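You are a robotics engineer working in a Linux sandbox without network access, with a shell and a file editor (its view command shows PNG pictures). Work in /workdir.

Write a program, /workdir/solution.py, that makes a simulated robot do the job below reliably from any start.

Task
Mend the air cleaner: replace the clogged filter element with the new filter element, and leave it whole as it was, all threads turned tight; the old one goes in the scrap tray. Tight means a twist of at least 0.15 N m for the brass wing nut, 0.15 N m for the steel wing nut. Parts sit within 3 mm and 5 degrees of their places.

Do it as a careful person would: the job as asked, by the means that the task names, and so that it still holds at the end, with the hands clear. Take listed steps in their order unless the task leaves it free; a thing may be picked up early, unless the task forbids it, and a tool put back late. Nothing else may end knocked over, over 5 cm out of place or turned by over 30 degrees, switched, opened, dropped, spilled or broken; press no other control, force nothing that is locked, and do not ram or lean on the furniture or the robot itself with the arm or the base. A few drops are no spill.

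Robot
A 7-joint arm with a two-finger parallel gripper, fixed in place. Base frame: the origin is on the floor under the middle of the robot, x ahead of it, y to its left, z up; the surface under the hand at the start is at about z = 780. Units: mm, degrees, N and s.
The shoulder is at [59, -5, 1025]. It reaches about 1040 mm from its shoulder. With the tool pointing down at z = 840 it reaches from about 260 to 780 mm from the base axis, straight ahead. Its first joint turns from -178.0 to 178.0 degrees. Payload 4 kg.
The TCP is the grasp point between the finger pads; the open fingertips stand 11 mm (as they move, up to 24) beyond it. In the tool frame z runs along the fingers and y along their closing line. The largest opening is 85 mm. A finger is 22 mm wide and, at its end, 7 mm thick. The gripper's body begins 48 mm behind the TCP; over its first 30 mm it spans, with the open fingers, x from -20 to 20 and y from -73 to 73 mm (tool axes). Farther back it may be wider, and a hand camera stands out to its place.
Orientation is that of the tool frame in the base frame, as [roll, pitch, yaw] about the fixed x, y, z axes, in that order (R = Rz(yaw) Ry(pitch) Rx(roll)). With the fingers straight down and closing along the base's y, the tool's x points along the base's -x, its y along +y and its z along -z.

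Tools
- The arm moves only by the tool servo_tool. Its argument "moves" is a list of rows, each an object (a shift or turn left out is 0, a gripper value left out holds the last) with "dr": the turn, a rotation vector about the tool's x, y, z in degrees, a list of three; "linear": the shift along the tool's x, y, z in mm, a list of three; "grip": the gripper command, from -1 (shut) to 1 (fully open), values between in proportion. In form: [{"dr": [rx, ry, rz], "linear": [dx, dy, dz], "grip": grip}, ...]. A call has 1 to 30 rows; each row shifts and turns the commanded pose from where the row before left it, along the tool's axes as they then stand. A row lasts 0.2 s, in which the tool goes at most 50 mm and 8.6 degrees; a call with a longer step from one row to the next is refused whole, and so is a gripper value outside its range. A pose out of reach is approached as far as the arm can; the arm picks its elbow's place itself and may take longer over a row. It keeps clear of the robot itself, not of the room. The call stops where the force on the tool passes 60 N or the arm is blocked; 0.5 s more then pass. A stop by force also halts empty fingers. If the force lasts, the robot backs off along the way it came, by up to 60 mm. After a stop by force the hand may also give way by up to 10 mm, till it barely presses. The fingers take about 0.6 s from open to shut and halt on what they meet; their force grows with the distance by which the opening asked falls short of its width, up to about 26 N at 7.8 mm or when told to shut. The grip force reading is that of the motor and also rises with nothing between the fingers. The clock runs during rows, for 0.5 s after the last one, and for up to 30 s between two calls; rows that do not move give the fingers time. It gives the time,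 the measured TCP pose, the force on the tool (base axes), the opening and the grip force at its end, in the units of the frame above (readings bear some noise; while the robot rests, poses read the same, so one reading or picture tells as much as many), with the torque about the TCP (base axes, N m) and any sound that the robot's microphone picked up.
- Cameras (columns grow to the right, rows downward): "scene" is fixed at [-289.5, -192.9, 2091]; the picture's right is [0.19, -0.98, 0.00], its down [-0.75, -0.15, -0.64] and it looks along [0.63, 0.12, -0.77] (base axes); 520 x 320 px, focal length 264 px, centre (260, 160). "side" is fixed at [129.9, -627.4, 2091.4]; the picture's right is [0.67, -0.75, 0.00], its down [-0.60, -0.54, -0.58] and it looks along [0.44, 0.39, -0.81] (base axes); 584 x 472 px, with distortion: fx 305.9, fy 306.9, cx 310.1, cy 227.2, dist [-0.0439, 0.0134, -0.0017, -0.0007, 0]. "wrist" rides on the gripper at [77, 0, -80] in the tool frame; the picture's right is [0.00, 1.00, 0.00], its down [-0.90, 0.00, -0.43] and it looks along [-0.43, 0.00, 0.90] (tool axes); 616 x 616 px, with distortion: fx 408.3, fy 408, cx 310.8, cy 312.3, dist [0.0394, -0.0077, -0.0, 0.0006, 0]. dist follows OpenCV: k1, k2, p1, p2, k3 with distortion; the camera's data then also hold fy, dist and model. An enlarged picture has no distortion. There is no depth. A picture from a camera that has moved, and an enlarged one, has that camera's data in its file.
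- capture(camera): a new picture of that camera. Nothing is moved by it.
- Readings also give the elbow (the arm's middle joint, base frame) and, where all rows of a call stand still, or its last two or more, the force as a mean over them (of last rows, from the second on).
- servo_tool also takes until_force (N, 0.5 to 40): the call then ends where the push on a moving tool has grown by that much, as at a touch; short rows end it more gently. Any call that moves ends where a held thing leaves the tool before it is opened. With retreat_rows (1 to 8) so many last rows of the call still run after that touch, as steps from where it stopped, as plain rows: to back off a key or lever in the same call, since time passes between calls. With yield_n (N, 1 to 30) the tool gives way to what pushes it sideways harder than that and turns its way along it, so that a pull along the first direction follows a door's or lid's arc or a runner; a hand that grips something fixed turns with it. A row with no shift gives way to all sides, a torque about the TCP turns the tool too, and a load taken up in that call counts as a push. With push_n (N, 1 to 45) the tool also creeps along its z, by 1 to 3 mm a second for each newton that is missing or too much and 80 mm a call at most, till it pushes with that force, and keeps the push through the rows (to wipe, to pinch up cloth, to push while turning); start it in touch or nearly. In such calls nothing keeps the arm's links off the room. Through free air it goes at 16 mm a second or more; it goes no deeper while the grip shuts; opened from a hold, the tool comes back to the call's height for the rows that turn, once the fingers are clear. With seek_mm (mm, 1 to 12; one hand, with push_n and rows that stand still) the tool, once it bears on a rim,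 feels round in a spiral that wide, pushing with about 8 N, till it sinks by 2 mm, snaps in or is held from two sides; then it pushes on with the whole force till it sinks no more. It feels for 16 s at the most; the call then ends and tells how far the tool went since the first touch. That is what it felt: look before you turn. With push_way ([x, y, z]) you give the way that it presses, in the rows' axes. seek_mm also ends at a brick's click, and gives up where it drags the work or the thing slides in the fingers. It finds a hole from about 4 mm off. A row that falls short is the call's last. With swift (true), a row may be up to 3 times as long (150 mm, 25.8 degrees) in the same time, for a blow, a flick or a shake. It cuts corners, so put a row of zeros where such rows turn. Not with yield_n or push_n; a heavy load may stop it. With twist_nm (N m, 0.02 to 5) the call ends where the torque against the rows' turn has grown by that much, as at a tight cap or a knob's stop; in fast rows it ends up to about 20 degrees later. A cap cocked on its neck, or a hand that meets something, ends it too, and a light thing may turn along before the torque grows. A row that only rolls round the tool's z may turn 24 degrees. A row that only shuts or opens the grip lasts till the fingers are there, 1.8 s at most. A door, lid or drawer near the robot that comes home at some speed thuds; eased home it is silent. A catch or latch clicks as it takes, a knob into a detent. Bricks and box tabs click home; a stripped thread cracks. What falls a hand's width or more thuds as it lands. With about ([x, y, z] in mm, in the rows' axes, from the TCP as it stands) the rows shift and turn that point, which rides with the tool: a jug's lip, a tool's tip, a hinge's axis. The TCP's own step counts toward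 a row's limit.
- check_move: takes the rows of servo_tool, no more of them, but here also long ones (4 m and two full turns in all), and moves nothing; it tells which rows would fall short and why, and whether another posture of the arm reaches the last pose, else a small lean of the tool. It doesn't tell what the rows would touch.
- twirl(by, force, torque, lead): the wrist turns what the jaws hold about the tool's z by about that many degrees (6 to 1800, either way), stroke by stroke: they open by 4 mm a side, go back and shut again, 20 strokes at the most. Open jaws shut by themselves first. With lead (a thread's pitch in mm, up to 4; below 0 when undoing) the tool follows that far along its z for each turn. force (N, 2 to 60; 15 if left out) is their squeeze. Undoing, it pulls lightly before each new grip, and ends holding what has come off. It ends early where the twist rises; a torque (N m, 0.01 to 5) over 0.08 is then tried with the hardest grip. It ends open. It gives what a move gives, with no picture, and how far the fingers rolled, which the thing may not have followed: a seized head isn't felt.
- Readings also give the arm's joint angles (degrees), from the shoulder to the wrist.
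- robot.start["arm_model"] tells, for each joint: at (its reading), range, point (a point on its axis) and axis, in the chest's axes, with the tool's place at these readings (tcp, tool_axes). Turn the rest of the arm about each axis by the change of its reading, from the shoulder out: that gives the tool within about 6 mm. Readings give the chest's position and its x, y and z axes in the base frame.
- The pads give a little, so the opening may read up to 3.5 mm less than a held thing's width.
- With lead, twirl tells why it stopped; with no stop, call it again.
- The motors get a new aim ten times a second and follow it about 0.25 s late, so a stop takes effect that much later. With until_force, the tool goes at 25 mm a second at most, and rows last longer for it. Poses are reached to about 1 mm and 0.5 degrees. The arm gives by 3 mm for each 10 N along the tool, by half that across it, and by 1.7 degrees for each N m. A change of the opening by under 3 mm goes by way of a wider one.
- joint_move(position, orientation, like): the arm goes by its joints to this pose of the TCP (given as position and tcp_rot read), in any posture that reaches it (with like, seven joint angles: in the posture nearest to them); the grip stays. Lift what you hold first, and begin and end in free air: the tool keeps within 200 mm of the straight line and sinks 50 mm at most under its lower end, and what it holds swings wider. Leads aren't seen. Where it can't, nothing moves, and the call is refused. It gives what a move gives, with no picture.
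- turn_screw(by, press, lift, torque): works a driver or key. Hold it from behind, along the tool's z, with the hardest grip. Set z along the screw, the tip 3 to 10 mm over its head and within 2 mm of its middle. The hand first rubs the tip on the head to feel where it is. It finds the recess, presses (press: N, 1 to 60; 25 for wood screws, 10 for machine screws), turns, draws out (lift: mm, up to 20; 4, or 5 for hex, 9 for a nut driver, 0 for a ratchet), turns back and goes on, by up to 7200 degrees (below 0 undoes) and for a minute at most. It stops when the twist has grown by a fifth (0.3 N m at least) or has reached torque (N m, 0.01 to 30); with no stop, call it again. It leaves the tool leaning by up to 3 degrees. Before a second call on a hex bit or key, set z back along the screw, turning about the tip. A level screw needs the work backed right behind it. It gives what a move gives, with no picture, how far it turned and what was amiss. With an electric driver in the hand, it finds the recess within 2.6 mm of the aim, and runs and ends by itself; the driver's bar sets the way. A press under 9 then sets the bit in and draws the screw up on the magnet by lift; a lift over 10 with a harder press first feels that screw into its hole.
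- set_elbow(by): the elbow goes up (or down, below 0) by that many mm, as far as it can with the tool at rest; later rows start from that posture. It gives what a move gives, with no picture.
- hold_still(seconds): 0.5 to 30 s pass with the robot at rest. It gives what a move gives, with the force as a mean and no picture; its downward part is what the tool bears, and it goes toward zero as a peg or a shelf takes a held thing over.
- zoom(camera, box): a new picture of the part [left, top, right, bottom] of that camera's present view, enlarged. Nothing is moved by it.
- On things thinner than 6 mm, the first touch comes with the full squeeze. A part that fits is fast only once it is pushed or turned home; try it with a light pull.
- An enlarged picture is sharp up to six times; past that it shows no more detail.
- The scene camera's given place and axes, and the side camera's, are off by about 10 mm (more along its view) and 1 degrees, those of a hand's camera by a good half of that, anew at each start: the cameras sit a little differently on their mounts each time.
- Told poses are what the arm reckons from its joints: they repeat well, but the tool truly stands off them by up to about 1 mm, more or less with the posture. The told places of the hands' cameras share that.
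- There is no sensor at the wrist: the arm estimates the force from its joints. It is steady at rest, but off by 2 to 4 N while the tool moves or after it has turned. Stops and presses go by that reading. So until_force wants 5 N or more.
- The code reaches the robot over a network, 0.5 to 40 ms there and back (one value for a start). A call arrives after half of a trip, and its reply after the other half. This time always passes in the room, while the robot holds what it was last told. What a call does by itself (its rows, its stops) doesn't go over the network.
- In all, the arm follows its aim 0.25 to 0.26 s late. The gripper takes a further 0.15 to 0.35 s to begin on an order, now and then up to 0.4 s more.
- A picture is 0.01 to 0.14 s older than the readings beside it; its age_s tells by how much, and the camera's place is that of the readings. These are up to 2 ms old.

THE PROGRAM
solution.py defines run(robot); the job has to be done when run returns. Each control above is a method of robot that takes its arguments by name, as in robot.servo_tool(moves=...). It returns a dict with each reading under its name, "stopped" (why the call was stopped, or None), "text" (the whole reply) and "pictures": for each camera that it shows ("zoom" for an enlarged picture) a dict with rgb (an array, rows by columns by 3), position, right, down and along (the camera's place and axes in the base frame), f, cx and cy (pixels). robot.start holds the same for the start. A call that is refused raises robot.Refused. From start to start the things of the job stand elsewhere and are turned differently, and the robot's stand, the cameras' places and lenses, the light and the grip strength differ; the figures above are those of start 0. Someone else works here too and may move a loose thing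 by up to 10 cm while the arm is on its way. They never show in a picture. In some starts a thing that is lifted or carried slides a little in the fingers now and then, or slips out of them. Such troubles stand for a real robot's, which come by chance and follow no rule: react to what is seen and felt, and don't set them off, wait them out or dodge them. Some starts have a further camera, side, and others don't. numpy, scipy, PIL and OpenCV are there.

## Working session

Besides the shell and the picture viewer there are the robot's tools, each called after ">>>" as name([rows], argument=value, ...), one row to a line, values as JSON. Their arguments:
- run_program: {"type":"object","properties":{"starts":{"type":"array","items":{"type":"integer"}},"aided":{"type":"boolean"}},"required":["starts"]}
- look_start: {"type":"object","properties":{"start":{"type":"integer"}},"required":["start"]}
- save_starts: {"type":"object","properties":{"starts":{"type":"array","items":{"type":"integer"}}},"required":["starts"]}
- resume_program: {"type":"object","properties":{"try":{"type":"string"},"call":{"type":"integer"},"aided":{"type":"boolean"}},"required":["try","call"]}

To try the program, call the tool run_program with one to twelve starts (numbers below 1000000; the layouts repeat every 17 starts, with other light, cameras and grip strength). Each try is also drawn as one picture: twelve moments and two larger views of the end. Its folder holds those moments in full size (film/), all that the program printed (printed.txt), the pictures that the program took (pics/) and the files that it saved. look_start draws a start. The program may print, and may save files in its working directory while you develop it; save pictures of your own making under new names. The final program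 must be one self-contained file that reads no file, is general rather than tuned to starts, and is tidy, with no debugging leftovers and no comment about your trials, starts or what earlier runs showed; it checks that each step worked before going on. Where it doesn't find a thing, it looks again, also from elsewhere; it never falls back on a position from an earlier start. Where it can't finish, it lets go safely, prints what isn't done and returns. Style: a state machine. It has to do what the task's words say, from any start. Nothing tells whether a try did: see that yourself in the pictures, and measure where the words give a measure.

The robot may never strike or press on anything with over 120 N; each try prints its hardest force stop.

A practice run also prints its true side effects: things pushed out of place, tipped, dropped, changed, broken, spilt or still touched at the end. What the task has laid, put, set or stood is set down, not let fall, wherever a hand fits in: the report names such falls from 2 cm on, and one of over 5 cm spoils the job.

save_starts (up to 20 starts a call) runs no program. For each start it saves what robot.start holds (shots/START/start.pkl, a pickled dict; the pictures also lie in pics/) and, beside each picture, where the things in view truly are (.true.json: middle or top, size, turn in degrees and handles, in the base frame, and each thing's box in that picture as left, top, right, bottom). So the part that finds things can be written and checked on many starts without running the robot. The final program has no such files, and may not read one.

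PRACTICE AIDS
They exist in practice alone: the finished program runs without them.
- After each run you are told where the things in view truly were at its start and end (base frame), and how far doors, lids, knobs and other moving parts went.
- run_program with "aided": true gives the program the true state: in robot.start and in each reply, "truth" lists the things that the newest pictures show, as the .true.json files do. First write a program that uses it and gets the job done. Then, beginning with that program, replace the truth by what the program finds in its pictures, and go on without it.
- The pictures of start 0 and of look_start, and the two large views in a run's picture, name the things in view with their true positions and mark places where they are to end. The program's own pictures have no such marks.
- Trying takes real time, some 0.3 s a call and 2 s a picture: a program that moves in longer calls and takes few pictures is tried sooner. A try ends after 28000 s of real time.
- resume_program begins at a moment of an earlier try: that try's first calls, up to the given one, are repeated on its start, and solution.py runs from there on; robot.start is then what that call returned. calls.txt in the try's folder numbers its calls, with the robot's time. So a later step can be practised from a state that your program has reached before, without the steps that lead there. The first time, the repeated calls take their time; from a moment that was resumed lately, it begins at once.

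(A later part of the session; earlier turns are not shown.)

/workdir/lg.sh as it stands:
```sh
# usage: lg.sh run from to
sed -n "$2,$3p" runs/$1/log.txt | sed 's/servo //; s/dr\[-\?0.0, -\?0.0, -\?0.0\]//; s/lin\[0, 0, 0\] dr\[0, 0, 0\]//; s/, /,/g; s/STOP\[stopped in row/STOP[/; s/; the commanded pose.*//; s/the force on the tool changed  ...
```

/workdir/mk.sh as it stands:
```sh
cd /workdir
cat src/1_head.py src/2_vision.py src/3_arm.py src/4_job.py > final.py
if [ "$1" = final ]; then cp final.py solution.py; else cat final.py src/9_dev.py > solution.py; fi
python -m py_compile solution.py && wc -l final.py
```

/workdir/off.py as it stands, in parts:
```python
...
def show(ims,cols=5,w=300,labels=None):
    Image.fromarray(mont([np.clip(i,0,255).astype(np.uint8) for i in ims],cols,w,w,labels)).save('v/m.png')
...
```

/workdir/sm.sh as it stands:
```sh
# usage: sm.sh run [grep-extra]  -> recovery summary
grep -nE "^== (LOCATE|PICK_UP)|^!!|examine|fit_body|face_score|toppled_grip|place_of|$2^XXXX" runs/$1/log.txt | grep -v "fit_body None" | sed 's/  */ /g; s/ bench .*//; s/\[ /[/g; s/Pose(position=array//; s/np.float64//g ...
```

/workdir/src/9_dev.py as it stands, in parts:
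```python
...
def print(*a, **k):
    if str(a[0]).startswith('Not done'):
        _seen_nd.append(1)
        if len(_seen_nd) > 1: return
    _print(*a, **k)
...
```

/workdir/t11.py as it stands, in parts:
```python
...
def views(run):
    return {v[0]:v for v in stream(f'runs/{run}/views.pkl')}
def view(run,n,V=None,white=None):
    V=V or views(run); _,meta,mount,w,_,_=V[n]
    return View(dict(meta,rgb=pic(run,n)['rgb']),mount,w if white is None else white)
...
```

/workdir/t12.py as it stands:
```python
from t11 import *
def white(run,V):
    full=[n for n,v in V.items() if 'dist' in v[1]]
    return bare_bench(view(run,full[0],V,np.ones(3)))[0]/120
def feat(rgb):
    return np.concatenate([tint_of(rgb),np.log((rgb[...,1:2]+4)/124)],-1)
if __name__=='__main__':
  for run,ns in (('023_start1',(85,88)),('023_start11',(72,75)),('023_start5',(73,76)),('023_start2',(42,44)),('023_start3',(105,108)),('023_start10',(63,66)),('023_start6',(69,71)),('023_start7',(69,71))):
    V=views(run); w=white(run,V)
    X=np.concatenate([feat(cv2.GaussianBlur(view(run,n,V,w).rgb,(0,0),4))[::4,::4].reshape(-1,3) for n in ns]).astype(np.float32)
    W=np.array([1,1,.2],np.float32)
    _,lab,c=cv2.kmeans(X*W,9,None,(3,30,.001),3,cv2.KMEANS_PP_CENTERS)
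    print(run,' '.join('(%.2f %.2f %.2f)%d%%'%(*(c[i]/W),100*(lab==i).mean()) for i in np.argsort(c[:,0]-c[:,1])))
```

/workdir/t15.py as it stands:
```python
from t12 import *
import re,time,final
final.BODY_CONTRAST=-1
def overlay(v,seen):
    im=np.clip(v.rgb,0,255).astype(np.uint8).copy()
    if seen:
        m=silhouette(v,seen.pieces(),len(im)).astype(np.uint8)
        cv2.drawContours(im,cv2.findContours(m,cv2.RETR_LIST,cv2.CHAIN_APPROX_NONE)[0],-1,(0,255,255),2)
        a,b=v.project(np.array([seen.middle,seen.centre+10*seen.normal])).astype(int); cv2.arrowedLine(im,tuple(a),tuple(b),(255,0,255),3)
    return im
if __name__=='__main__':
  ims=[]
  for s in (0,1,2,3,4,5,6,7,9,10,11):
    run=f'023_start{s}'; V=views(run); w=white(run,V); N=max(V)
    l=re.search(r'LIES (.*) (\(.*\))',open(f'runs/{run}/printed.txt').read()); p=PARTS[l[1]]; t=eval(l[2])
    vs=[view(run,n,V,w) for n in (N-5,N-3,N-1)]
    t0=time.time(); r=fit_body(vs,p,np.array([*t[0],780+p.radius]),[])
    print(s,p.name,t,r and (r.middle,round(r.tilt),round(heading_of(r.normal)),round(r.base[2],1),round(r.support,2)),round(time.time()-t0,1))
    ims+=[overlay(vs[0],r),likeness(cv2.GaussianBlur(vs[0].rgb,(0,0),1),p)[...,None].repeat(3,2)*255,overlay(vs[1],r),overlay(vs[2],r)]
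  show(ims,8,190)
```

>>> run_program(starts=[0,3,4,6,8,10,12,13], aided=true)

```text
start 0: the program ran to its end; ended at 1132 s after 630 calls; force stops 0; side effects: none; picture: runs/026_start0/film.png
truly, at the start (base frame, mm): new filter element middle [504.0, -196.0, 807.0], turned -98.0 degrees; red cover middle [354.0, -353.0, 885.0], turned -135.0 degrees; steel wing nut middle [354.0, -353.0, 942.0], turned -135.0 degrees; air scrap top [212.0, -481.0, 784.0], turned -135.0 degrees; pot of mint middle [585.0, 14.0, 871.0], turned -129.0 degrees; air cleaner housing middle [354.0, -353.0, 861.0], turned -135.0 degrees
truly, at the end (base frame, mm): new filter element middle [353.0, -353.0, 865.0], turned -120.0 degrees; red cover middle [354.0, -352.0, 885.0], turned -132.0 degrees; steel wing nut middle [239.0, -311.0, 787.0], turned -78.0 degrees; clogged filter element middle [212.0, -478.0, 811.0], turned -157.0 degrees; air scrap top [212.0, -481.0, 784.0], turned -135.0 degrees; air cleaner housing middle [354.0, -354.0, 861.0], turned -135.0 degrees; pot of mint middle [585.0, 14.0, 871.0], turned -129.0 degrees; scrap tray middle [212.0, -481.0, 795.0], turned -135.0 degrees
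Setback with the red cover: it has left the hand.
Setback with the retaining plate: a move was FORCED DROP.
Setback with the new filter element: a move was FORCED DROP.
Setback with the foam sleeve: a move was FORCED DROP.
Setback with the steel wing nut: a move was FORCED DROP.
Stuck: the steel wing nut was not found.
LIES steel wing nut ([239.0, -311.0], 774.0, -78.0, 125)
Not done: the steel wing nut to the stud.
calls 626 pics 147 cpu 99

start 3: the program ran to its end; ended at 391 s after 205 calls; force stops 0; side effects: none; picture: runs/026_start3/film.png
truly, at the start (base frame, mm): new filter element middle [402.0, -265.0, 807.0], turned 45.0 degrees; red cover middle [495.0, -353.0, 885.0], turned -135.0 degrees; steel wing nut middle [495.0, -353.0, 942.0], turned -135.0 degrees; air scrap top [354.0, -481.0, 784.0], turned -135.0 degrees; scrap tray middle [354.0, -481.0, 795.0], turned -135.0 degrees; air cleaner housing middle [495.0, -353.0, 861.0], turned -135.0 degrees
truly, at the end (base frame, mm): new filter element middle [392.0, -264.0, 807.0], turned 27.0 degrees; red cover middle [496.0, -354.0, 885.0], turned -135.0 degrees; air scrap top [354.0, -481.0, 784.0], turned -135.0 degrees; pot of mint middle [726.0, 14.0, 871.0], turned -129.0 degrees; air cleaner housing middle [495.0, -354.0, 861.0], turned -135.0 degrees; pot of mint middle [871.0, -130.0, 870.0], turned -159.0 degrees
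Setback with the steel wing nut: a move was FORCED DROP.
Stuck: the steel wing nut was not found.
LIES steel wing nut ([416.0, -295.0], 774.0, 44.0, 125)
Not done: the steel wing nut to the bench.
calls 204 pics 78 cpu 92

start 4: the program ran to its end; ended at 1128 s after 650 calls; force stops 0; side effects: air element old was dropped, not set down; picture: runs/026_start4/film.png
truly, at the start (base frame, mm): new filter element middle [561.0, -74.0, 807.0], turned -140.0 degrees; red cover middle [460.0, -389.0, 885.0], turned -135.0 degrees; steel wing nut middle [460.0, -389.0, 942.0], turned -135.0 degrees; air scrap top [318.0, -516.0, 784.0], turned -135.0 degrees; pot of mint middle [691.0, -21.0, 871.0], turned -129.0 degrees
truly, at the end (base frame, mm): new filter element middle [460.0, -389.0, 865.0], turned -133.0 degrees; red cover middle [459.0, -388.0, 885.0], turned -135.0 degrees; steel wing nut middle [459.0, -389.0, 942.0], turned 12.0 degrees; clogged filter element middle [315.0, -509.0, 811.0], turned -145.0 degrees; air scrap top [318.0, -516.0, 784.0], turned -135.0 degrees; air cleaner housing middle [459.0, -389.0, 861.0], turned -135.0 degrees; scrap tray middle [318.0, -516.0, 795.0], turned -135.0 degrees; clay plant pot middle [721.0, -509.0, 850.0], turned -135.0 degrees; clay plant pot middle [559.0, -672.0, 850.0], turned -135.0 degrees
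Setback with the steel wing nut: a move was FORCED DROP.
Setback with the retaining plate: a move was FORCED DROP.
Setback with the clogged filter element: a move was FORCED DROP.
Setback with the new filter element: a move was FORCED DROP.
Setback with the red cover: a move was FORCED DROP.
Done: the new element is in, both nuts are tight and the old element is in the scrap tray.
calls 645 pics 123 cpu 49

start 6: the program ran to its end; ended at 610 s after 323 calls; force stops 0; side effects: none; picture: runs/026_start6/film.png
truly, at the start (base frame, mm): new filter element middle [538.0, -136.0, 807.0], turned -173.0 degrees; red cover middle [424.0, -353.0, 885.0], turned -135.0 degrees; steel wing nut middle [424.0, -353.0, 942.0], turned -135.0 degrees; air scrap top [283.0, -481.0, 784.0], turned -135.0 degrees; scrap tray middle [283.0, -481.0, 795.0], turned -135.0 degrees; air cleaner housing middle [424.0, -353.0, 861.0], turned -135.0 degrees
truly, at the end (base frame, mm): new filter element middle [538.0, -136.0, 807.0], turned -173.0 degrees; foam sleeve middle [425.0, -354.0, 864.0], turned -135.0 degrees; white retaining plate middle [424.0, -354.0, 897.0], turned -131.0 degrees; red cover middle [249.0, -332.0, 827.0], turned -151.0 degrees; brass wing nut middle [456.0, -296.0, 812.0], turned -5.0 degrees; steel wing nut middle [318.0, -297.0, 790.0], turned 174.0 degrees; air scrap top [283.0, -481.0, 784.0], turned -135.0 degrees; air cleaner housing middle [424.0, -353.0, 861.0], turned -135.0 degrees; clay plant pot middle [686.0, -474.0, 850.0], turned -135.0 degrees; scrap tray middle [283.0, -481.0, 795.0], turned -135.0 degrees; clay plant pot middle [523.0, -636.0, 850.0], turned -135.0 degrees; pot of mint middle [655.0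, 14.0, 871.0], turned -129.0 degrees; pot of mint middle [800.0, -131.0, 870.0], turned -159.0 degrees
Setback with the steel wing nut: a move was FORCED DROP.
Setback with the red cover: it has left the hand.
Setback with the brass wing nut: a move was FORCED DROP.
Setback with the brass wing nut: a move was stopped in row 24: the force on the tool changed by as much as was asked.
Setback with the brass wing nut: a move was stopped in row 24: the force on the tool changed by as much as was asked.
Setback with the brass wing nut: a move was stopped in row 24: the force on the tool changed by as much as was asked.
Setback with the brass wing nut: a move was stopped in row 24: the force on the tool changed by as much as was asked.
Setback with the brass wing nut: a move was stopped in row 24: the force on the tool changed by as much as was asked.
Setback with the brass wing nut: a move was stopped in row 24: the force on the tool changed by as much as was asked.
Setback with the brass wing nut: a move was stopped in row 24: the force on the tool changed by as much as was asked.
Setback with the brass wing nut: a move was stopped in row 24: the force on the tool changed by as much as was asked.
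Setback with the brass wing nut: a move was stopped in row 24: the force on the tool changed by as much as was asked.
LIES brass wing nut ([456.0, -296.0], 802.0, -5.0, 0)
Not done: the brass wing nut to the bench.
calls 321 pics 83 cpu 38

start 8: the program ran to its end; ended at 329 s after 163 calls; force stops 0; side effects: air cover on the floor; picture: runs/026_start8/film.png
truly, at the start (base frame, mm): new filter element middle [613.0, -297.0, 807.0], turned 37.0 degrees; red cover middle [530.0, -460.0, 885.0], turned -135.0 degrees; steel wing nut middle [530.0, -460.0, 942.0], turned -135.0 degrees; air scrap top [389.0, -587.0, 784.0], turned -135.0 degrees
truly, at the end (base frame, mm): new filter element middle [613.0, -297.0, 807.0], turned 37.0 degrees; foam sleeve middle [531.0, -460.0, 864.0], turned -135.0 degrees; white retaining plate middle [531.0, -460.0, 897.0], turned -135.0 degrees; red cover middle [370.0, 94.0, 43.0], turned -106.0 degrees; brass wing nut middle [530.0, -460.0, 913.0], turned -135.0 degrees; steel wing nut middle [489.0, -311.0, 790.0], turned -40.0 degrees; air scrap top [389.0, -587.0, 784.0], turned -135.0 degrees; air cleaner housing middle [530.0, -460.0, 861.0], turned -135.0 degrees; scrap tray middle [389.0, -587.0, 795.0], turned -135.0 degrees; clay plant pot middle [792.0, -580.0, 850.0], turned -135.0 degrees; clay plant pot middle [629.0, -742.0, 850.0], turned -135.0 degrees; pot of mint middle [761.0, -92.0, 871.0], turned -129.0 degrees
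Setback with the red cover: a move was FORCED DROP.
Stuck: the red cover was not found.
LIES red cover ([370.0, 94.0], -16.0, -106.0, 91)
Not done: the red cover to the bench.
calls 162 pics 50 cpu 54

start 10: the program ran to its end; ended at 1107 s after 647 calls; force stops 0; side effects: none; picture: runs/026_start10/film.png
truly, at the start (base frame, mm): new filter element middle [697.0, -227.0, 807.0], turned 78.0 degrees; red cover middle [530.0, -389.0, 885.0], turned -135.0 degrees; steel wing nut middle [530.0, -389.0, 942.0], turned -135.0 degrees; air scrap top [389.0, -516.0, 784.0], turned -135.0 degrees
truly, at the end (base frame, mm): red cover middle [532.0, -389.0, 885.0], turned -137.0 degrees; steel wing nut middle [531.0, -389.0, 942.0], turned -174.0 degrees; clogged filter element middle [389.0, -518.0, 811.0], turned -153.0 degrees; air scrap top [389.0, -516.0, 784.0], turned -135.0 degrees; air cleaner housing middle [531.0, -389.0, 861.0], turned -135.0 degrees; scrap tray middle [389.0, -516.0, 795.0], turned -135.0 degrees; clay plant pot middle [792.0, -509.0, 850.0], turned -135.0 degrees; clay plant pot middle [629.0, -672.0, 850.0], turned -135.0 degrees
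Setback with the steel wing nut: a move was FORCED DROP.
Setback with the red cover: a move was FORCED DROP.
Setback with the brass wing nut: a move was FORCED DROP.
Setback with the retaining plate: a move was FORCED DROP.
Setback with the retaining plate: the fingers shut to 0 mm.
Setback with the new filter element: a move was FORCED DROP.
Setback with the foam sleeve: a move was FORCED DROP.
Done: the new element is in, both nuts are tight and the old element is in the scrap tray.
calls 641 pics 110 cpu 41

start 12: the program ran to its end; ended at 1218 s after 643 calls; force stops 0; side effects: none; picture: runs/026_start12/film.png
truly, at the start (base frame, mm): new filter element middle [802.0, -181.0, 807.0], turned -88.0 degrees; red cover middle [566.0, -283.0, 885.0], turned -135.0 degrees; steel wing nut middle [566.0, -283.0, 942.0], turned -135.0 degrees; air scrap top [424.0, -410.0, 784.0], turned -135.0 degrees; scrap tray middle [424.0, -410.0, 795.0], turned -135.0 degrees
truly, at the end (base frame, mm): new filter element middle [802.0, -181.0, 807.0], turned -88.0 degrees; foam sleeve middle [465.0, -185.0, 806.0], turned -139.0 degrees; white retaining plate middle [326.0, -301.0, 784.0], turned -120.0 degrees; red cover middle [579.0, -135.0, 827.0], turned 28.0 degrees; brass wing nut middle [392.0, -198.0, 790.0], turned -69.0 degrees; steel wing nut middle [522.0, -109.0, 790.0], turned -38.0 degrees; clogged filter element middle [667.0, -170.0, 803.0], turned -105.0 degrees; air scrap top [422.0, -413.0, 784.0], turned -134.0 degrees; air cleaner housing middle [566.0, -283.0, 861.0], turned -135.0 degrees; clay plant pot middle [827.0, -403.0, 850.0], turned -135.0 degrees; pot of mint middle [941.0, -60.0, 870.0], turned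 -159.0 degrees; pot of mint middle [797.0, 85.0, 871.0], turned -129.0 degrees; scrap tray middle [422.0, -413.0, 795.0], turned -134.0 degrees; clay plant pot middle [665.0, -566.0, 850.0], turned -135.0 degrees; pot of mint middle [1082.0, -193.0, 878.0], turned -155.0 degrees
Setback with the steel wing nut: a move was FORCED DROP.
Setback with the red cover: a move was FORCED DROP.
Setback with the red cover: it does not stand where it was put.
Setback with the brass wing nut: the hand did not get to its goal.
Setback with the brass wing nut: the hand did not get to its goal.
Setback with the retaining plate: a move was FORCED DROP.
Setback with the foam sleeve: a move was FORCED DROP.
Setback with the foam sleeve: the fingers shut to 62 mm.
Setback with the clogged filter element: a move was FORCED DROP.
Setback with the clogged filter element: the hand did not get to its goal.
Setback with the clogged filter element: it does not stand where it was put.
Setback with the clogged filter element: it does not stand where it was put.
Setback with the clogged filter element: it does not stand where it was put.
Setback with the clogged filter element: it does not stand where it was put.
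Setback with the clogged filter element: it does not stand where it was put.
Setback with the clogged filter element: it does not stand where it was put.
Setback with the clogged filter element: it does not stand where it was put.
Setback with the clogged filter element: it does not stand where it was put.
LIES clogged filter element ([667.0, -170.0], 771.0, -105.0, 90)
Not done: the clogged filter element to the bench.
calls 638 pics 168 cpu 92

start 13: the program ran to its end; ended at 304 s after 146 calls; force stops 0; side effects: none; picture: runs/026_start13/film.png
truly, at the start (base frame, mm): new filter element middle [736.0, -269.0, 807.0], turned 28.0 degrees; red cover middle [601.0, -318.0, 885.0], turned -135.0 degrees; steel wing nut middle [601.0, -318.0, 942.0], turned -135.0 degrees; air scrap top [460.0, -445.0, 784.0], turned -135.0 degrees
truly, at the end (base frame, mm): new filter element middle [736.0, -269.0, 807.0], turned 28.0 degrees; foam sleeve middle [603.0, -319.0, 864.0], turned -138.0 degrees; red cover middle [727.0, -139.0, 827.0], turned -124.0 degrees; steel wing nut middle [547.0, -168.0, 790.0], turned 147.0 degrees; air scrap top [460.0, -445.0, 784.0], turned -135.0 degrees; air cleaner housing middle [601.0, -318.0, 861.0], turned -135.0 degrees; pot of mint middle [832.0, 49.0, 871.0], turned -129.0 degrees; pot of mint middle [977.0, -95.0, 870.0], turned -159.0 degrees; clay plant pot middle [863.0, -438.0, 850.0], turned -135.0 degrees; scrap tray middle [460.0, -445.0, 795.0], turned -135.0 degrees
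Setback with the red cover: a move was FORCED DROP.
Stuck: no place on the bench stays free for the red cover.
LIES red cover ([634.0, -33.0], 953.0, -123.0, 28)
Not done: the red cover to the bench.
calls 145 pics 38 cpu 20
```

```bash
cd /workdir && sh sm.sh 026_start3 | head -40; sh lg.sh 026_start3 1 400 | grep -n "zoom pic\|capture pic\|examine" | sed -n 18,50p | cut -c1-60
```

```text
155:!! Setback a move was FORCED DROP
158:== LOCATE 05:19:38 steel wing nut call 86
171: examine [493.3 -299.6 780. ] -> None
184: examine [495.28 -353.49 932. ] -> None
198: examine [333.19 -488.22 780. ] -> None
210: examine [536.54 4.38 780. ] -> None
223: examine [457.44 -160.39 920. ] -> None
238: examine [353.68 -201.64 820. ] -> None
252: examine [199.33 -338.18 780. ] -> None
264: examine [523.68 -476.18 780. ] -> None
276: examine [724.58 40.03 780. ] -> None
289: examine [467.77 -79.18 920. ] -> None
303: examine [592.64 -374.88 780. ] -> None
316: examine [93.29 -444.48 780. ] -> None
330: examine [38.1 -493.49 780. ] -> None
342: examine [564.15 -281.85 780. ] -> None
355: examine [191.38 -419.8 880. ] -> None
372: examine [602.88 73.77 780. ] -> None
385: examine [621.3 -30.93 900. ] -> None
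386:!! Stuck the steel wing nut was not found
72:#39 zoom pic18 [211,235,402,427]
77:#43 zoom pic19 [194,289,416,511]
139:#81 zoom pic20 [195,289,417,512]
161:#89 zoom pic21 [216,218,400,401]
163:#91 zoom pic22 [370,195,555,379]
165:#93 zoom pic23 [58,196,242,381]
171: examine [ 493.3 -299.6 780. ] -> None
173:#95 zoom pic24 [214,215,398,399]
176:#97 zoom pic25 [371,190,559,379]
178:#99 zoom pic26 [54,189,243,378]
184: examine [ 495.28 -353.49 932. ] -> None
186:#101 capture pic27 
188:#103 zoom pic28 [218,216,402,400]
190:#105 zoom pic29 [371,193,554,377]
192:#107 zoom pic30 [60,194,244,378]
198: examine [ 333.19 -488.22 780. ] -> None
200:#109 zoom pic31 [212,217,397,402]
202:#111 zoom pic32 [370,200,550,380]
204:#113 zoom pic33 [58,200,242,384]
210: examine [536.54 4.38 780. ] -> None
213:#115 zoom pic34 [215,216,401,401]
215:#117 zoom pic35 [370,200,558,388]
217:#119 zoom pic36 [53,204,242,393]
223: examine [ 457.44 -160.39 920. ] -> None
225:#121 capture pic37 
228:#123 zoom pic38 [214,216,401,403]
230:#125 zoom pic39 [374,214,557,397]
232:#127 zoom pic40 [50,212,241,402]
238: examine [ 353.68 -201.64 820. ] -> None
240:#129 capture pic41 
242:#131 zoom pic42 [218,216,402,400]
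244:#133 zoom pic43 [371,211,554,395]
246:#135 zoom pic44 [58,210,245,398]
```

```bash
cd /workdir && sh sm.sh 026_start0 | tail -22;  echo; sh sm.sh 026_start12 | head -90 | cut -c1-150
```

```text
557: place_of Place.ASTRAY
626:!! Setback a move was FORCED DROP
630:== LOCATE 05:27:45 foam sleeve call 333
648: examine [155.7 -361.6 780.2] -> foam sleeve foot[147.99 -370.02 779.71] tilt0.0 sup0.50 w0
649: place_of Place.BENCH
650: place_of Place.BENCH
1003:!! Setback a move was FORCED DROP
1007:== LOCATE 05:33:27 steel wing nut call 538
1020: examine [204.7 -312.7 780.2] -> None
1034: examine [392.57 -6.89 780.2 ] -> None
1046: examine [438.48 -374.62 780.2 ] -> None
1058: fit_body steel wing nut foot[269.77 -123.85 791.91] tilt135.0 sup0.38 w-152 mid[263.95 -127.85 784.83] toward-146 base765.7
1059: examine [269.62 -134.06 820.2 ] -> None
1074: examine [360.24 -107.83 920.2 ] -> None
1089: examine [223.7 -224.97 940.2 ] -> None
1103: examine [238.12 -311.45 780.2 ] -> None
1118: examine [60.78 -335.4 780.2 ] -> None
1130: examine [23.45 -374.2 780.2 ] -> None
1143: examine [-211.43 -614.63 840.2 ] -> None
1160: examine [-4.73 -399.98 780.2 ] -> None
1173: examine [365.63 -71.91 840.2 ] -> None
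1174:!! Stuck the steel wing nut was not found

158:!! Setback a move was FORCED DROP
161:== LOCATE 05:19:14 steel wing nut call 90
173: fit_body steel wing nut foot[547.57 -148.5 788.95] tilt62.6 sup0.60 w178 mid[547.16 -139.63 793.54] toward93 base781.0
174: examine [544.9 -217.9 779.7] -> steel wing nut foot[547.57 -148.5 788.95] tilt62.6 sup0.60 w178
175: place_of Place.TOPPLED
176: place_of Place.TOPPLED
177:== PICK_UP 05:19:29 steel wing nut call 97
178: toppled_grip (([547.04, -137.13, 806.67]), heading=92.6, lean=-14, roll=0.0), (41.1))
238:!! Setback a move was FORCED DROP
241:== LOCATE 05:20:33 red cover call 128
254: examine [390.5 -224.2 779.7] -> None
268: fit_body red cover foot[451.97 -353.11 879.1 ] tilt149.0 sup0.60 w23 mid[469.26 -336.16 838.81] toward44 base786.7
269: face_score 0.43
272: face_score 0.06
273: examine [473.16 -351.32 779.7 ] -> red cover foot[451.97 -353.11 879.1 ] tilt149.0 sup0.60 w23
274: place_of Place.TOPPLED
275: place_of Place.TOPPLED
276:== PICK_UP 05:20:59 red cover call 145
277: toppled_grip (([428.07, -320.52, 881.02]), heading=(44.4), lean=6.0, roll=0.0), 3)
311:!! Setback it does not stand where it was put
315:== LOCATE 05:21:43 red cover call 163
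327: fit_body red cover foot[552.98 -137.34 822.52] tilt90.9 sup0.90 w71 mid[597.38 -152.72 821.79] toward-19 base779.1
330: face_score 0.49
333: face_score 0.07
334: examine [607.58 -133.13 779.7 ] -> red cover foot[552.98 -137.34 822.52] tilt90.9 sup0.90 w71
335: place_of Place.TOPPLED
336: place_of Place.TOPPLED
337:== PICK_UP 05:22:00 red cover call 174
338: toppled_grip (([641.21, -167.9 , 834.7 ]), heading=-19.1, lean=-14, roll=0.0), 45.8)
462:!! Setback the hand did not get to its goal
469:!! Setback the hand did not get to its goal
522:!! Setback a move was FORCED DROP
525:== LOCATE 05:26:09 retaining plate call 274
543: examine [320.8 -301.1 779.7] -> retaining plate foot[325.95 -301.77 779.19] tilt0.0 sup1.00 w0
544: place_of Place.BENCH
545: place_of Place.BENCH
573:!! Setback a move was FORCED DROP
576:== LOCATE 05:26:39 foam sleeve call 295
589: examine [424.1 -179.6 779.7] -> None
603: examine [275.8 -382.77 779.7 ] -> None
620: examine [472.15 -246.39 779.7 ] -> foam sleeve foot[469.2 -240.19 784.83] tilt0.0 sup0.41 w0
621: place_of Place.ASTRAY
625: place_of Place.ASTRAY
640:!! Setback the fingers shut to 62 mm
645:== LOCATE 05:27:16 foam sleeve call 329
663: examine [469.4 -240.11 784.83] -> foam sleeve foot[465.46 -237.25 785.96] tilt0.0 sup0.39 w0
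664: place_of Place.ASTRAY
668: place_of Place.ASTRAY
736:!! Setback a move was FORCED DROP
739:== LOCATE 05:28:09 clogged filter element call 373
752: examine [516.8 -299.5 779.7] -> None
764: examine [565.95 -283.11 837.7 ] -> None
777: fit_body clogged filter element foot[404.19 -234.76 800.04] tilt88.8 sup0.68 w59 mid[427.81 -248.83 800.6 ] toward-31 base777.3
780: face_score 0.64
783: face_score 0.43
784: examine [431.13 -250.21 779.7 ] -> clogged filter element foot[404.19 -234.76 800.04] tilt88.8 sup0.68 w59
788: place_of Place.TOPPLED
789: place_of Place.TOPPLED
790:== PICK_UP 05:28:45 clogged filter element call 400
791: toppled_grip (([427.81, -248.83, 814.6 ]), heading=59.2, lean=0, roll=0.0), 55)
793:!! Setback the hand did not get to its goal
796:== LOCATE 05:28:47 clogged filter element call 402
808: fit_body clogged filter element foot[404.1 -234.65 799.71] tilt88.6 sup0.67 w59 mid[427.7 -248.74 800.4 ] toward-31 base776.9
811: face_score 0.58
814: face_score 0.43
815: examine [427.81 -248.83 777.27] -> clogged filter element foot[404.1 -234.65 799.71] tilt88.6 sup0.67 w59
822: place_of Place.TOPPLED
823: place_of Place.TOPPLED
824:== PICK_UP 05:29:06 clogged filter element call 417
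825: toppled_grip (([436.71, -254.13, 814.66]), heading=-30.8, lean=0, roll=0.0), 45.8)
858:!! Setback it does not stand where it was put
862:== LOCATE 05:29:35 clogged filter element call 435
874: fit_body clogged filter element foot[696.53 -171.78 802. ] tilt91.5 sup0.67 w-105 mid[670.08 -164.3 801.28] toward164 base777.8
877: face_score 0.0
880: face_score 0.59
881: examine [667.58 -169.13 779.7 ] -> clogged filter element foot[643.62 -156.82 800.56] tilt88.5 sup0.67 w-105
882: place_of Place.TOPPLED
883: place_of Place.TOPPLED
884:== PICK_UP 05:29:48 clogged filter element call 446
885: toppled_grip (([680.18, -167.16, 815.55]), heading=-15.7, lean=0, roll=0.0), 45.8)
918:!! Setback it does not stand where it was put
922:== LOCATE 05:30:14 clogged filter element call 464
934: fit_body clogged filter element foot[691.65 -185.5 801.73] tilt91.9 sup0.66 w-105 mid[665.29 -177.71 800.82] toward164 base777.2
937: face_score 0.01
940: face_score 0.57
941: examine [667.58 -169.13 779.7 ] -> clogged filter element foot[638.93 -169.92 799.91] tilt88.1 sup0.66 w-105
942: place_of Place.TOPPLED
943: place_of Place.TOPPLED
944:== PICK_UP 05:30:27 clogged filter element call 475
945: toppled_grip (([675.35, -180.68, 815.17]), heading=-16.4, lean=0, roll=0.0), 45.8)
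```

```bash
cd /workdir && cat p.py; grep -n "pic[0-9]*" runs/026_start0/log.txt | awk -F: '$1>1088 && $1<1104' | cut -c1-70; grep -n "pic[0-9]*" runs/026_start12/log.txt | awk -F: '$1>603 && $1<620' | cut -c1-70; grep -n "TRUE foam" runs/026_start12/log.txt | tail -8;  sh lg.sh 026_start12 455 470 330 | grep -v TRUE;  sh lg.sh 026_start12 791 793 330; sh lg.sh 026_start6 1 2000 150 | grep -A28 "== LOCATE.*brass" | head -50
```

```text
import sys
from off import *
cols,w=int(sys.argv[1]),int(sys.argv[2]); ims=[];ls=[]
for a in sys.argv[3:]:
    r,ns=a.split(':'); 
    for n in ns.split(','): ims.append(pic(r,int(n))['rgb']); ls.append(r[-3:]+':'+n)
show(ims,cols,w,ls)
1091:#583 capture pic126 
1093:#585 zoom pic127 [215, 220, 400, 405]
1095:#587 zoom pic128 [374, 218, 558, 402]
1097:#589 zoom pic129 [59, 221, 242, 403]
605:#312 zoom pic72 [210, 208, 421, 420]
607:#314 zoom pic73 [369, 192, 577, 401]
609:#316 zoom pic74 [54, 195, 262, 403]
692:      TRUE foam sleeve [393.0, -151.0] 958.0 -140.0 169
694:      TRUE foam sleeve [393.0, -151.0] 957.0 -140.0 169
697:      TRUE foam sleeve [393.0, -151.0] 963.0 -139.0 169
699:      TRUE foam sleeve [467.0, -185.0] 957.0 -139.0 153
701:      TRUE foam sleeve [467.0, -185.0] 829.0 -139.0 153
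706:      TRUE foam sleeve [465.0, -185.0] 791.0 -139.0 174
708:      TRUE foam sleeve [465.0, -184.0] 780.0 -139.0 176
710:      TRUE foam sleeve [465.0, -185.0] 780.0 -139.0 180
#245 t541 n7 lin[0.0,0.0,-33.6] {uf14} p[564.0,-283.8,946.3] r[179.9,-0.2,7.9] F[0.1,-0.5,0.0] Mz-0.11 gap18.0 -116,176 out of reach,approached as far as the arm can: row 2 (row 2: joint 6,7 at its end (1 is at the shoulder); short by 6.0 mm and 0.0 degrees)
 feel_to False foot[ 565. -283.28 920.56]
== SET_DOWN 05:25:30 brass wing nut call 245 bench 779.7 stud [ 565.77 -283.17 779.7 ]
 parking_place (array([ 415.58,-265.13, 779.7 ]),np.float64(-36.70053651509529))
#246 t543 n1 lin[0.0,0.0,-11.0] p[563.5,-282.4,956.2] r[179.9,-0.3,7.4] F[0.7,0.1,-0.6] Mz-0.14 gap18.0 -116,175 
!! Setback the hand did not get to its goal
== TAKE_STOCK 05:25:31 brass wing nut call 246 bench 779.7 stud [ 565.77 -283.17 779.7 ]
#247 t544 n6 lin[0.2,0.1,-29.3] {uf15} p[563.2,-282.1,961.3] r[179.8,-0.3,7.3] F[0.2,-3.6,-0.1] Mz0.08 gap18.0 -116,175 out of reach,approached as far as the arm can: row 2 (row 2: joint 6,7 at its end (1 is at the shoulder); short by 6.0 mm and 0.0 degrees)
== SET_DOWN 05:25:32 brass wing nut call 247 bench 779.7 stud [ 565.77 -283.17 779.7 ]
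 parking_place (array([ 415.58,-265.13, 779.7 ]),np.float64(-36.70053651509529))
#248 t545 n1 lin[0.0,0.0,-0.0] p[563.3,-281.9,961.2] r[179.8,-0.3,7.4] F[-0.2,-3.9,-0.1] Mz0.08 gap18.0 -116,175 
!! Setback the hand did not get to its goal
== TAKE_STOCK 05:25:33 brass wing nut call 248 bench 779.7 stud [ 565.77 -283.17 779.7 ]
 toppled_grip (Pose(position=array([ 427.81,-248.83, 814.6 ]),heading=59.205148819533164,lean=0,roll=0.0),55)
#401 t772 n16 lin[52.1,-85.7,-0.0] dr[0.0,0.0,-107.6] g[71] p[406.4,-285.8,982.8] r[-180.0,0.2,18.1] F[0.4,0.6,-1.1] Mz-0.02 gap71.3 -118,175 out of reach,approached as far as the arm can: row 11 (row 11: joint 6,7 at its end (1 is at the shoulder); short by 4.0 mm and 5.0 degrees)
!! Setback the hand did not get to its goal
== LOCATE 05:23:21 brass wing nut call 186 bench 779.9 stud [ 424.49 -353.46 779.9 ]
#187 t394 n1 g[85] p[465.4,-278.3,984.5] r[179.8,0.1,1.6] F[-0.2,-0.7,-0.9] Mz-0.11 gap85.2 -34,21 
#188 t396 n6 lin[-32.6,-12.8,-5.6] dr[-7.5,25.0,35.0] p[435.6,-257.9,983.3] r[-179.7,-25.2,-34.5] F[1.1,-0.9,1.0] Mz0.08 gap85.2 -28,-10 
#189 zoom pic39 [223,227,404,407]
#190 t397 n4 lin[-26.6,-102.4,-12.5] dr[5.7,0.0,-12.2] p[459.8,-153.5,984.0] r[-180.0,-25.1,-21.1] F[1.1,-1.4,-0.3] Mz0.01 gap85.2 -33,-9 
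#191 zoom pic40 [382,207,562,387]
#192 t399 n6 lin[-6.9,197.4,-3.2] dr[-11.4,0.0,24.4] p[347.8,-318.3,983.4] r[-179.6,-24.9,-47.8] F[1.3,-0.5,1.0] Mz0.04 gap85.2 -25,-5 
#193 zoom pic41 [64,207,244,386]
 find_part brass wing nut foot[ 456.4 -295.59 799.9 ] tilt0.0 sup0.68 w176 sc0.92
 find_part brass wing nut foot[ 455.51 -297.6 794.9 ] tilt0.0 sup0.90 w176 sc0.89
 find_part brass wing nut foot[ 457.8 -294.37 794.9 ] tilt0.0 sup0.81 w176 sc0.90
 score 0.92
 score 0.89
 score 0.9
 loose brass wing nut foot[ 456.03 -296.07 798.24] tilt0.5 sup0.90 w0
 loose brass wing nut foot[ 458.7 -294.42 794.06] tilt3.7 sup0.72 w0
 find_part brass wing nut foot[ 456.39 -295.59 799.78] tilt0.0 sup0.67 w176 sc0.92
 find_standing brass wing nut foot[ 456.39 -295.59 799.78] tilt0.0 sup0.67 w176
 examine [ 465.4 -278.3 779.9] -> brass wing nut foot[ 456.39 -295.59 799.78] tilt0.0 sup0.67 w176
 place_of Place.ASTRAY
#194 t402 n4 lin[0.9,-28.3,0.1] dr[0.8,-25.0,-3.7] p[368.7,-299.2,984.1] r[180.0,0.3,-43.9] F[0.6,-0.6,1.2] Mz0.04 gap85.2 -24,-9 
#195 zoom pic42 [254,47,392,185]
 find_part stud foot[ 424.32 -353.36 779.9 ] tilt0.0 sup0.90 w0 sc0.79
 place_of Place.ASTRAY
== FETCH 05:23:32 brass wing nut call 195 bench 779.9 stud [ 424.32 -353.36 779.9 ]
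#196 t403 n2 lin[-14.9,-54.2,0.0] dr[0.0,0.0,-7.4] p[394.2,-249.3,984.5] r[-180.0,0.3,-36.8] F[-0.1,-1.4,0.7] Mz-0.05 gap85.2 -27,-10 
#197 zoom pic43 [200,0,429,228]
 find_part brass wing nut foot[ 456.09 -295.41 799.78] tilt0.0 sup0.71 w176 sc0.91
#198 t405 n6 lin[74.3,17.3,0.1] dr[0.0,0.0,-32.7] g[42] p[457.1,-295.1,983.9] r[-180.0,0.1,-4.0] F[-0.6,-0.2,0.3] Mz0.07 gap42.5 -33,18 
--
== LOCATE 05:23:42 brass wing nut call 201 bench 779.9 stud [ 424.32 -353.36 779.9 ]
#202 t418 n1 g[85] p[456.2,-294.9,983.6] r[-180.0,-0.1,-3.9] F[0.4,-1.2,-0.9] Mz-0.13 gap85.2 -33,18 
#203 t420 n6 lin[-30.1,-11.7,-21.9] dr[-7.0,25.0,31.7] p[427.4,-274.2,1000.2] r[-179.6,-25.1,-36.6] F[1.3,-1.2,0.7] Mz0.08 gap85.2 -31,-8 
#204 zoom pic44 [223,226,405,408]
#205 t421 n4 lin[-26.8,-102.5,-12.4] dr[5.7,0.0,-12.1] p[455.6,-170.6,999.9] r[180.0,-25.0,-23.4] F[0.2,-1.1,-0.1] Mz0.17 gap85.2 -36,-8 
#206 zoom pic45 [382,204,566,388]
#207 t423 n6 lin[-6.9,197.5,-3.2] dr[-11.3,0.0,24.2] p[336.4,-331.0,999.1] r[-179.8,-24.8,-50.1] F[0.9,-1.4,-0.2] Mz0.03 gap85.2 -21,-3 
#208 zoom pic46 [57,204,241,388]
 TRUE clogged filter element [424.0,-354.0] 838.0 -135.0 0
 find_part brass wing nut foot[ 456.01 -295.45 799.78] tilt0.0 sup0.68 w176 sc0.91
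 find_part brass wing nut foot[ 456.12 -295.59 799.78] tilt0.0 sup0.88 w176 sc0.89
 find_part brass wing nut foot[ 457.75 -294.73 794.78] tilt0.0 sup0.69 w176 sc0.84
 score 0.91
 score 0.9
 score 0.84
 loose brass wing nut foot[ 456.23 -294.97 800.9 ] tilt1.0 sup0.88 w0
 loose brass wing nut foot[ 458.81 -294.04 792.93] tilt2.9 sup0.67 w0
 find_part brass wing nut foot[ 456. -295.45 799.64] tilt0.0 sup0.68 w176 sc0.91
 find_standing brass wing nut foot[ 456. -295.45 799.64] tilt0.0 sup0.68 w176
 examine [ 456.09 -295.41 799.78] -> brass wing nut foot[ 456. -295.45 799.64] tilt0.0 sup0.68 w176
```

```bash
cd /workdir && grep -o "^#[0-9]* servo t[0-9]*\|r\[[^]]*\] F\|J3,7 [-0-9,]*" runs/026_start12/log.txt | paste - - - 2>/dev/null | sed -n 95,160p | awk '{print $1,$(NF-4),$(NF-3),$NF}' | tr '\n' ';' ; echo; for r in runs/022_*; do grep -o "J3,7 [-0-9,]*" $r/log.txt | cut -c6- | python -c "
import sys,numpy as np
a=np.array([list(map(int,l.split(','))) for l in sys.stdin]); print('$r',a.min(0),a.max(0))"; done; python p.py 3 400 026_start0:127,128,129 026_start12:72,73,74
```

```text
r[179.9, J3,7 -35,-12 t261;r[179.9, J3,7 -35,-12 t264;r[179.9, J3,7 -39,-6 t267;r[179.9, J3,7 -40,-11 t268;r[179.9, J3,7 -40,-11 t270;r[179.9, J3,7 -40,-11 t271;r[-179.8, J3,7 -36,11 t272;r[179.9, J3,7 -40,21 t274;r[-179.5, J3,7 -24,13 t278;r[179.7, J3,7 -32,14 t280;r[-179.7, J3,7 -36,-15 t281;r[179.9, J3,7 -40,-14 t283;r[-179.6, J3,7 -32,-10 t288;r[-179.9, J3,7 -31,-7 t292;r[-179.9, J3,7 -51,68 t297;r[-179.8, J3,7 -47,63 t298;r[-179.7, J3,7 -47,63 t300;r[-179.8, J3,7 -48,64 t302;r[-179.8, J3,7 -53,69 t305;r[179.8, J3,7 -37,-13 t310;r[179.8, J3,7 62,-14 t317;r[179.8, J3,7 42,-30 t318;r[179.8, J3,7 41,-30 t320;r[179.8, J3,7 38,-32 t323;r[179.7, J3,7 37,-32 t325;r[-179.7, J3,7 37,-32 t330;r[-179.6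, J3,7 -86,74 t331;r[-179.7, J3,7 -86,73 t336;r[-179.7, J3,7 -106,80 t337;r[-179.7, J3,7 -106,80 t339;r[-179.9, J3,7 -108,121 t340;r[179.8, J3,7 -108,118 t342;r[-179.6, J3,7 -111,118 t349;r[-179.9, J3,7 -95,154 t353;r[-179.9, J3,7 -134,98 t357;r[-179.9, J3,7 -61,166 t364;r[180.0, J3,7 -62,160 t366;r[-179.9, J3,7 -62,158 t367;r[180.0, J3,7 -62,158 t369;r[-179.9, J3,7 -63,158 t372;r[-179.7, J3,7 -68,159 t374;r[-179.7, J3,7 -75,148 t377;r[-179.6, J3,7 -62,85 t382;r[-179.7, J3,7 -63,63 t384;r[-179.6, J3,7 -60,59 t386;r[-179.9, J3,7 -59,58 t387;r[-179.8, J3,7 -59,58 t388;r[-179.9, J3,7 -63,56 t390;r[-179.9, J3,7 -67,61 t393;r[-179.6, J3,7 -64,150 t397;r[179.9, J3,7 -36,58 t398;r[179.9, J3,7 -36,58 t400;r[179.9, J3,7 -36,57 t401;r[179.9, J3,7 -36,56 t402;r[179.9, J3,7 -36,57 t403;r[179.9, J3,7 -36,57 t407;r[179.9, J3,7 -113,175 t412;r[180.0, J3,7 -60,10 t413;r[179.9, J3,7 -60,9 t417;r[-180.0, J3,7 -111,175 t422;r[179.8, J3,7 -55,12 t424;r[179.7, J3,7 -55,12 t428;r[-179.9, J3,7 -112,176 t434;r[-179.9, J3,7 -57,10 t435;r[179.8, J3,7 -57,11 t439;r[179.8, J3,7 -112,176 t444;
runs/022_start100 [-20 -95] [29 87]
runs/022_start101 [-17 -82] [35 88]
runs/022_start102 [-29 -85] [61 97]
runs/022_start103 [-33 -92] [26 82]
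runs/022_start104 [-26 -99] [31 86]
runs/022_start105 [-25 -89] [34 86]
runs/022_start106 [-28 -85] [21 81]
runs/022_start107 [ -22 -110] [31 87]
runs/022_start108 [-38 -88] [28 84]
runs/022_start109 [-26 -90] [23 82]
runs/022_start110 [-13 -88] [28 89]
runs/022_start111 [-17 -88] [40 86]
```

View /workdir/v/m.png

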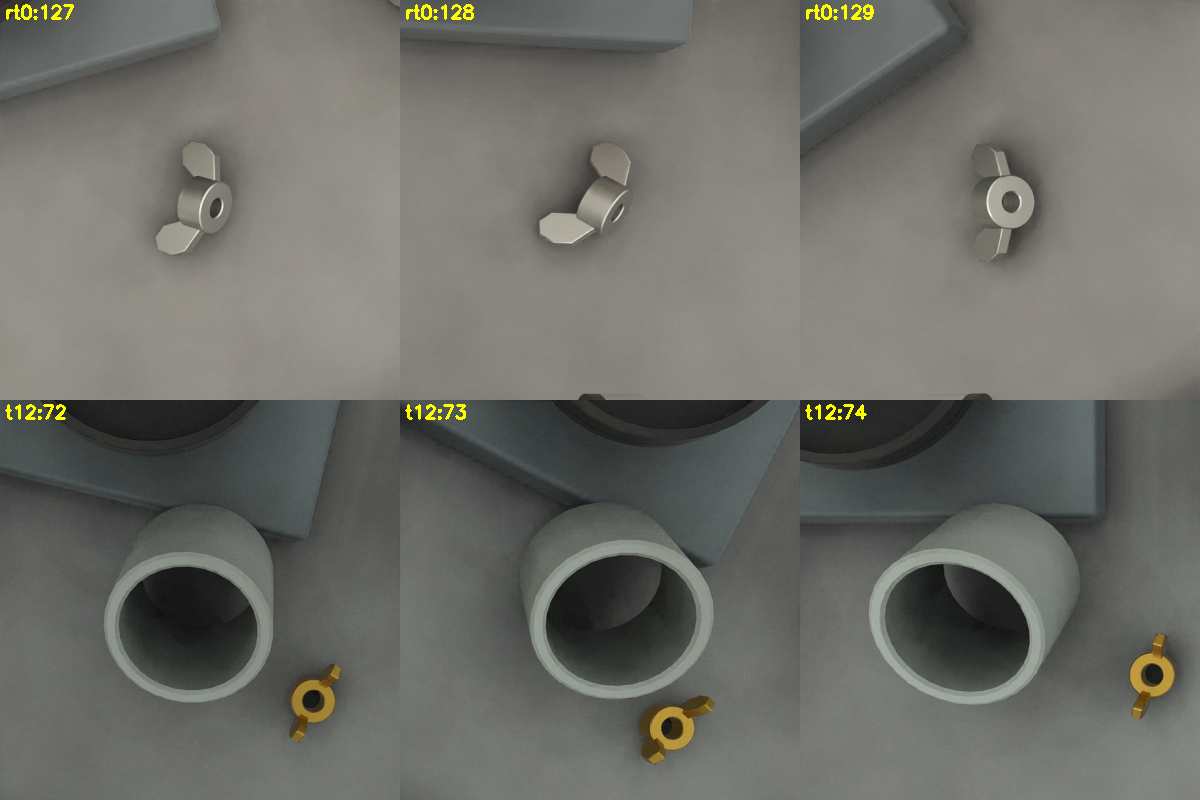

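```bash
cd /workdir && for r in runs/0*; do [ -f $r/log.txt ] || continue; awk -v r=$(basename $r) '/^== /{st=$2" "$4" "$5} /^#.*servo/{last=$0} /^!! Setback (it has left|a move was stopped.*left|.*slid)/{match(last,/ p\[[^]]*\]/); print r, st, substr(last,RSTART,RLENGTH); w=1} w&&/examine.*-> [a-z]|place_of/{print "      ", $0; w=0}' $r/log.txt; done | cut -c1-150 | head -70
```

```text
019_start18 SET_DOWN steel wing  p[524.9, -166.6, 835.7]
019_start25 SET_DOWN steel wing  p[344.5, -366.3, 986.2]
021_start25 FIT new filter  p[612.5, -299.4, 993.2]
021_start30 SET_DOWN steel wing  p[487.3, -143.2, 982.9]
022_start102 SET_DOWN brass wing  p[370.9, -191.0, 988.4]
022_start104 SET_DOWN steel wing  p[500.2, -145.1, 821.9]
022_start109 TAKE_OFF red cover  p[495.2, -353.2, 1040.0]
023_start2 TAKE_OFF red cover  p[565.8, -281.5, 987.8]
023_start6 SET_DOWN steel wing  p[330.3, -167.3, 984.6]
023_start6 SET_DOWN brass wing  p[388.0, -169.8, 985.2]
024_start2 SET_DOWN red cover  p[465.4, -223.7, 876.3]
           examine [ 465.4 -223.7  780. ] -> red cover foot[ 393.02 -304.78  824.65] tilt93.4 sup0.81 w146
024_start2 SET_DOWN red cover  p[455.4, -223.6, 925.7]
           examine [ 455.4 -223.6  780. ] -> red cover foot[ 363.93 -319.55  828.51] tilt97.3 sup0.80 w148
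024_start2 SET_DOWN brass wing  p[332.8, -229.4, 984.9]
           examine [ 332.8 -229.4  780. ] -> brass wing nut foot[ 354.61 -232.93  777.9 ] tilt0.0 sup0.58 w134
024_start2 FIT new filter  p[664.9, -177.5, 952.3]
           examine [ 664.9 -177.5  780. ] -> new filter element foot[ 660.14 -185.01  779.85] tilt0.0 sup1.00 w0
024_start2 SET_DOWN steel wing  p[414.2, -211.8, 928.9]
           examine [540.2  -65.97 780.  ] -> steel wing nut foot[540.5  -64.94 780.29] tilt0.0 sup0.60 w66
026_start0 TAKE_OFF red cover  p[353.7, -354.5, 977.1]
           examine [ 353.7 -354.5  780.2] -> red cover foot[ 354.86 -354.29  836.6 ] tilt0.5 sup0.89 w157
026_start6 TAKE_OFF red cover  p[424.5, -353.6, 971.4]
           examine [ 424.5 -353.6  779.9] -> red cover foot[ 425.05 -354.43  835.89] tilt0.7 sup0.89 w-105
```

```bash
cd /workdir && sh mk.sh >/dev/null; cat > t18.py <<'E'
from t15 import *
def blobs(view, pixel):
    logs = np.log(cv2.GaussianBlur(view.rgb, (0, 0), max(0.8,0.35/pixel)).mean(2) + 8)
    slope = np.hypot(cv2.Sobel(logs, cv2.CV_32F, 1, 0), cv2.Sobel(logs, cv2.CV_32F, 0, 1)) / 8
    edges = slope > max(0.045*min(pixel,0.6), 4*np.median(slope))
    def disc(r):
        n=2*max(int(round(r/pixel)),1)+1
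        return cv2.getStructuringElement(cv2.MORPH_ELLIPSE,(n,n))
    closed = cv2.morphologyEx(edges.astype(np.uint8), cv2.MORPH_CLOSE, disc(2))
    labels,_=ndimage.label(1-closed)
    filled = (np.bincount(labels.ravel())*pixel**2<250)[labels] | (closed>0)
    return edges, cv2.erode(cv2.morphologyEx(filled.astype(np.uint8), cv2.MORPH_OPEN, disc(2.5)),disc(0.8))
ims=[]
for run,ns in (('026_start0',(126,127,129)),('026_start3',(27,41)),('024_start2',(28,167)),('026_start12',(21,))):
    V=views(run)
    for n in ns:
        v=view(run,n,V); px=(v.origin[2]-790)/v.focal[0]
        e,b=blobs(v,px); print(run,n,round(px,2))
        im=np.clip(v.rgb,0,255).copy(); im[e]=im[e]*0.5+[120,0,0]; im[b>0]=im[b>0]*0.5+[0,120,0]
        ims.append(im)
show(ims,4,380)
E
python t18.py
```

```text
026_start0 126 1.02
026_start0 127 0.22
026_start0 129 0.22
026_start3 27 1.02
026_start3 41 1.02
024_start2 28 0.22
024_start2 167 0.22
026_start12 21 0.22
```

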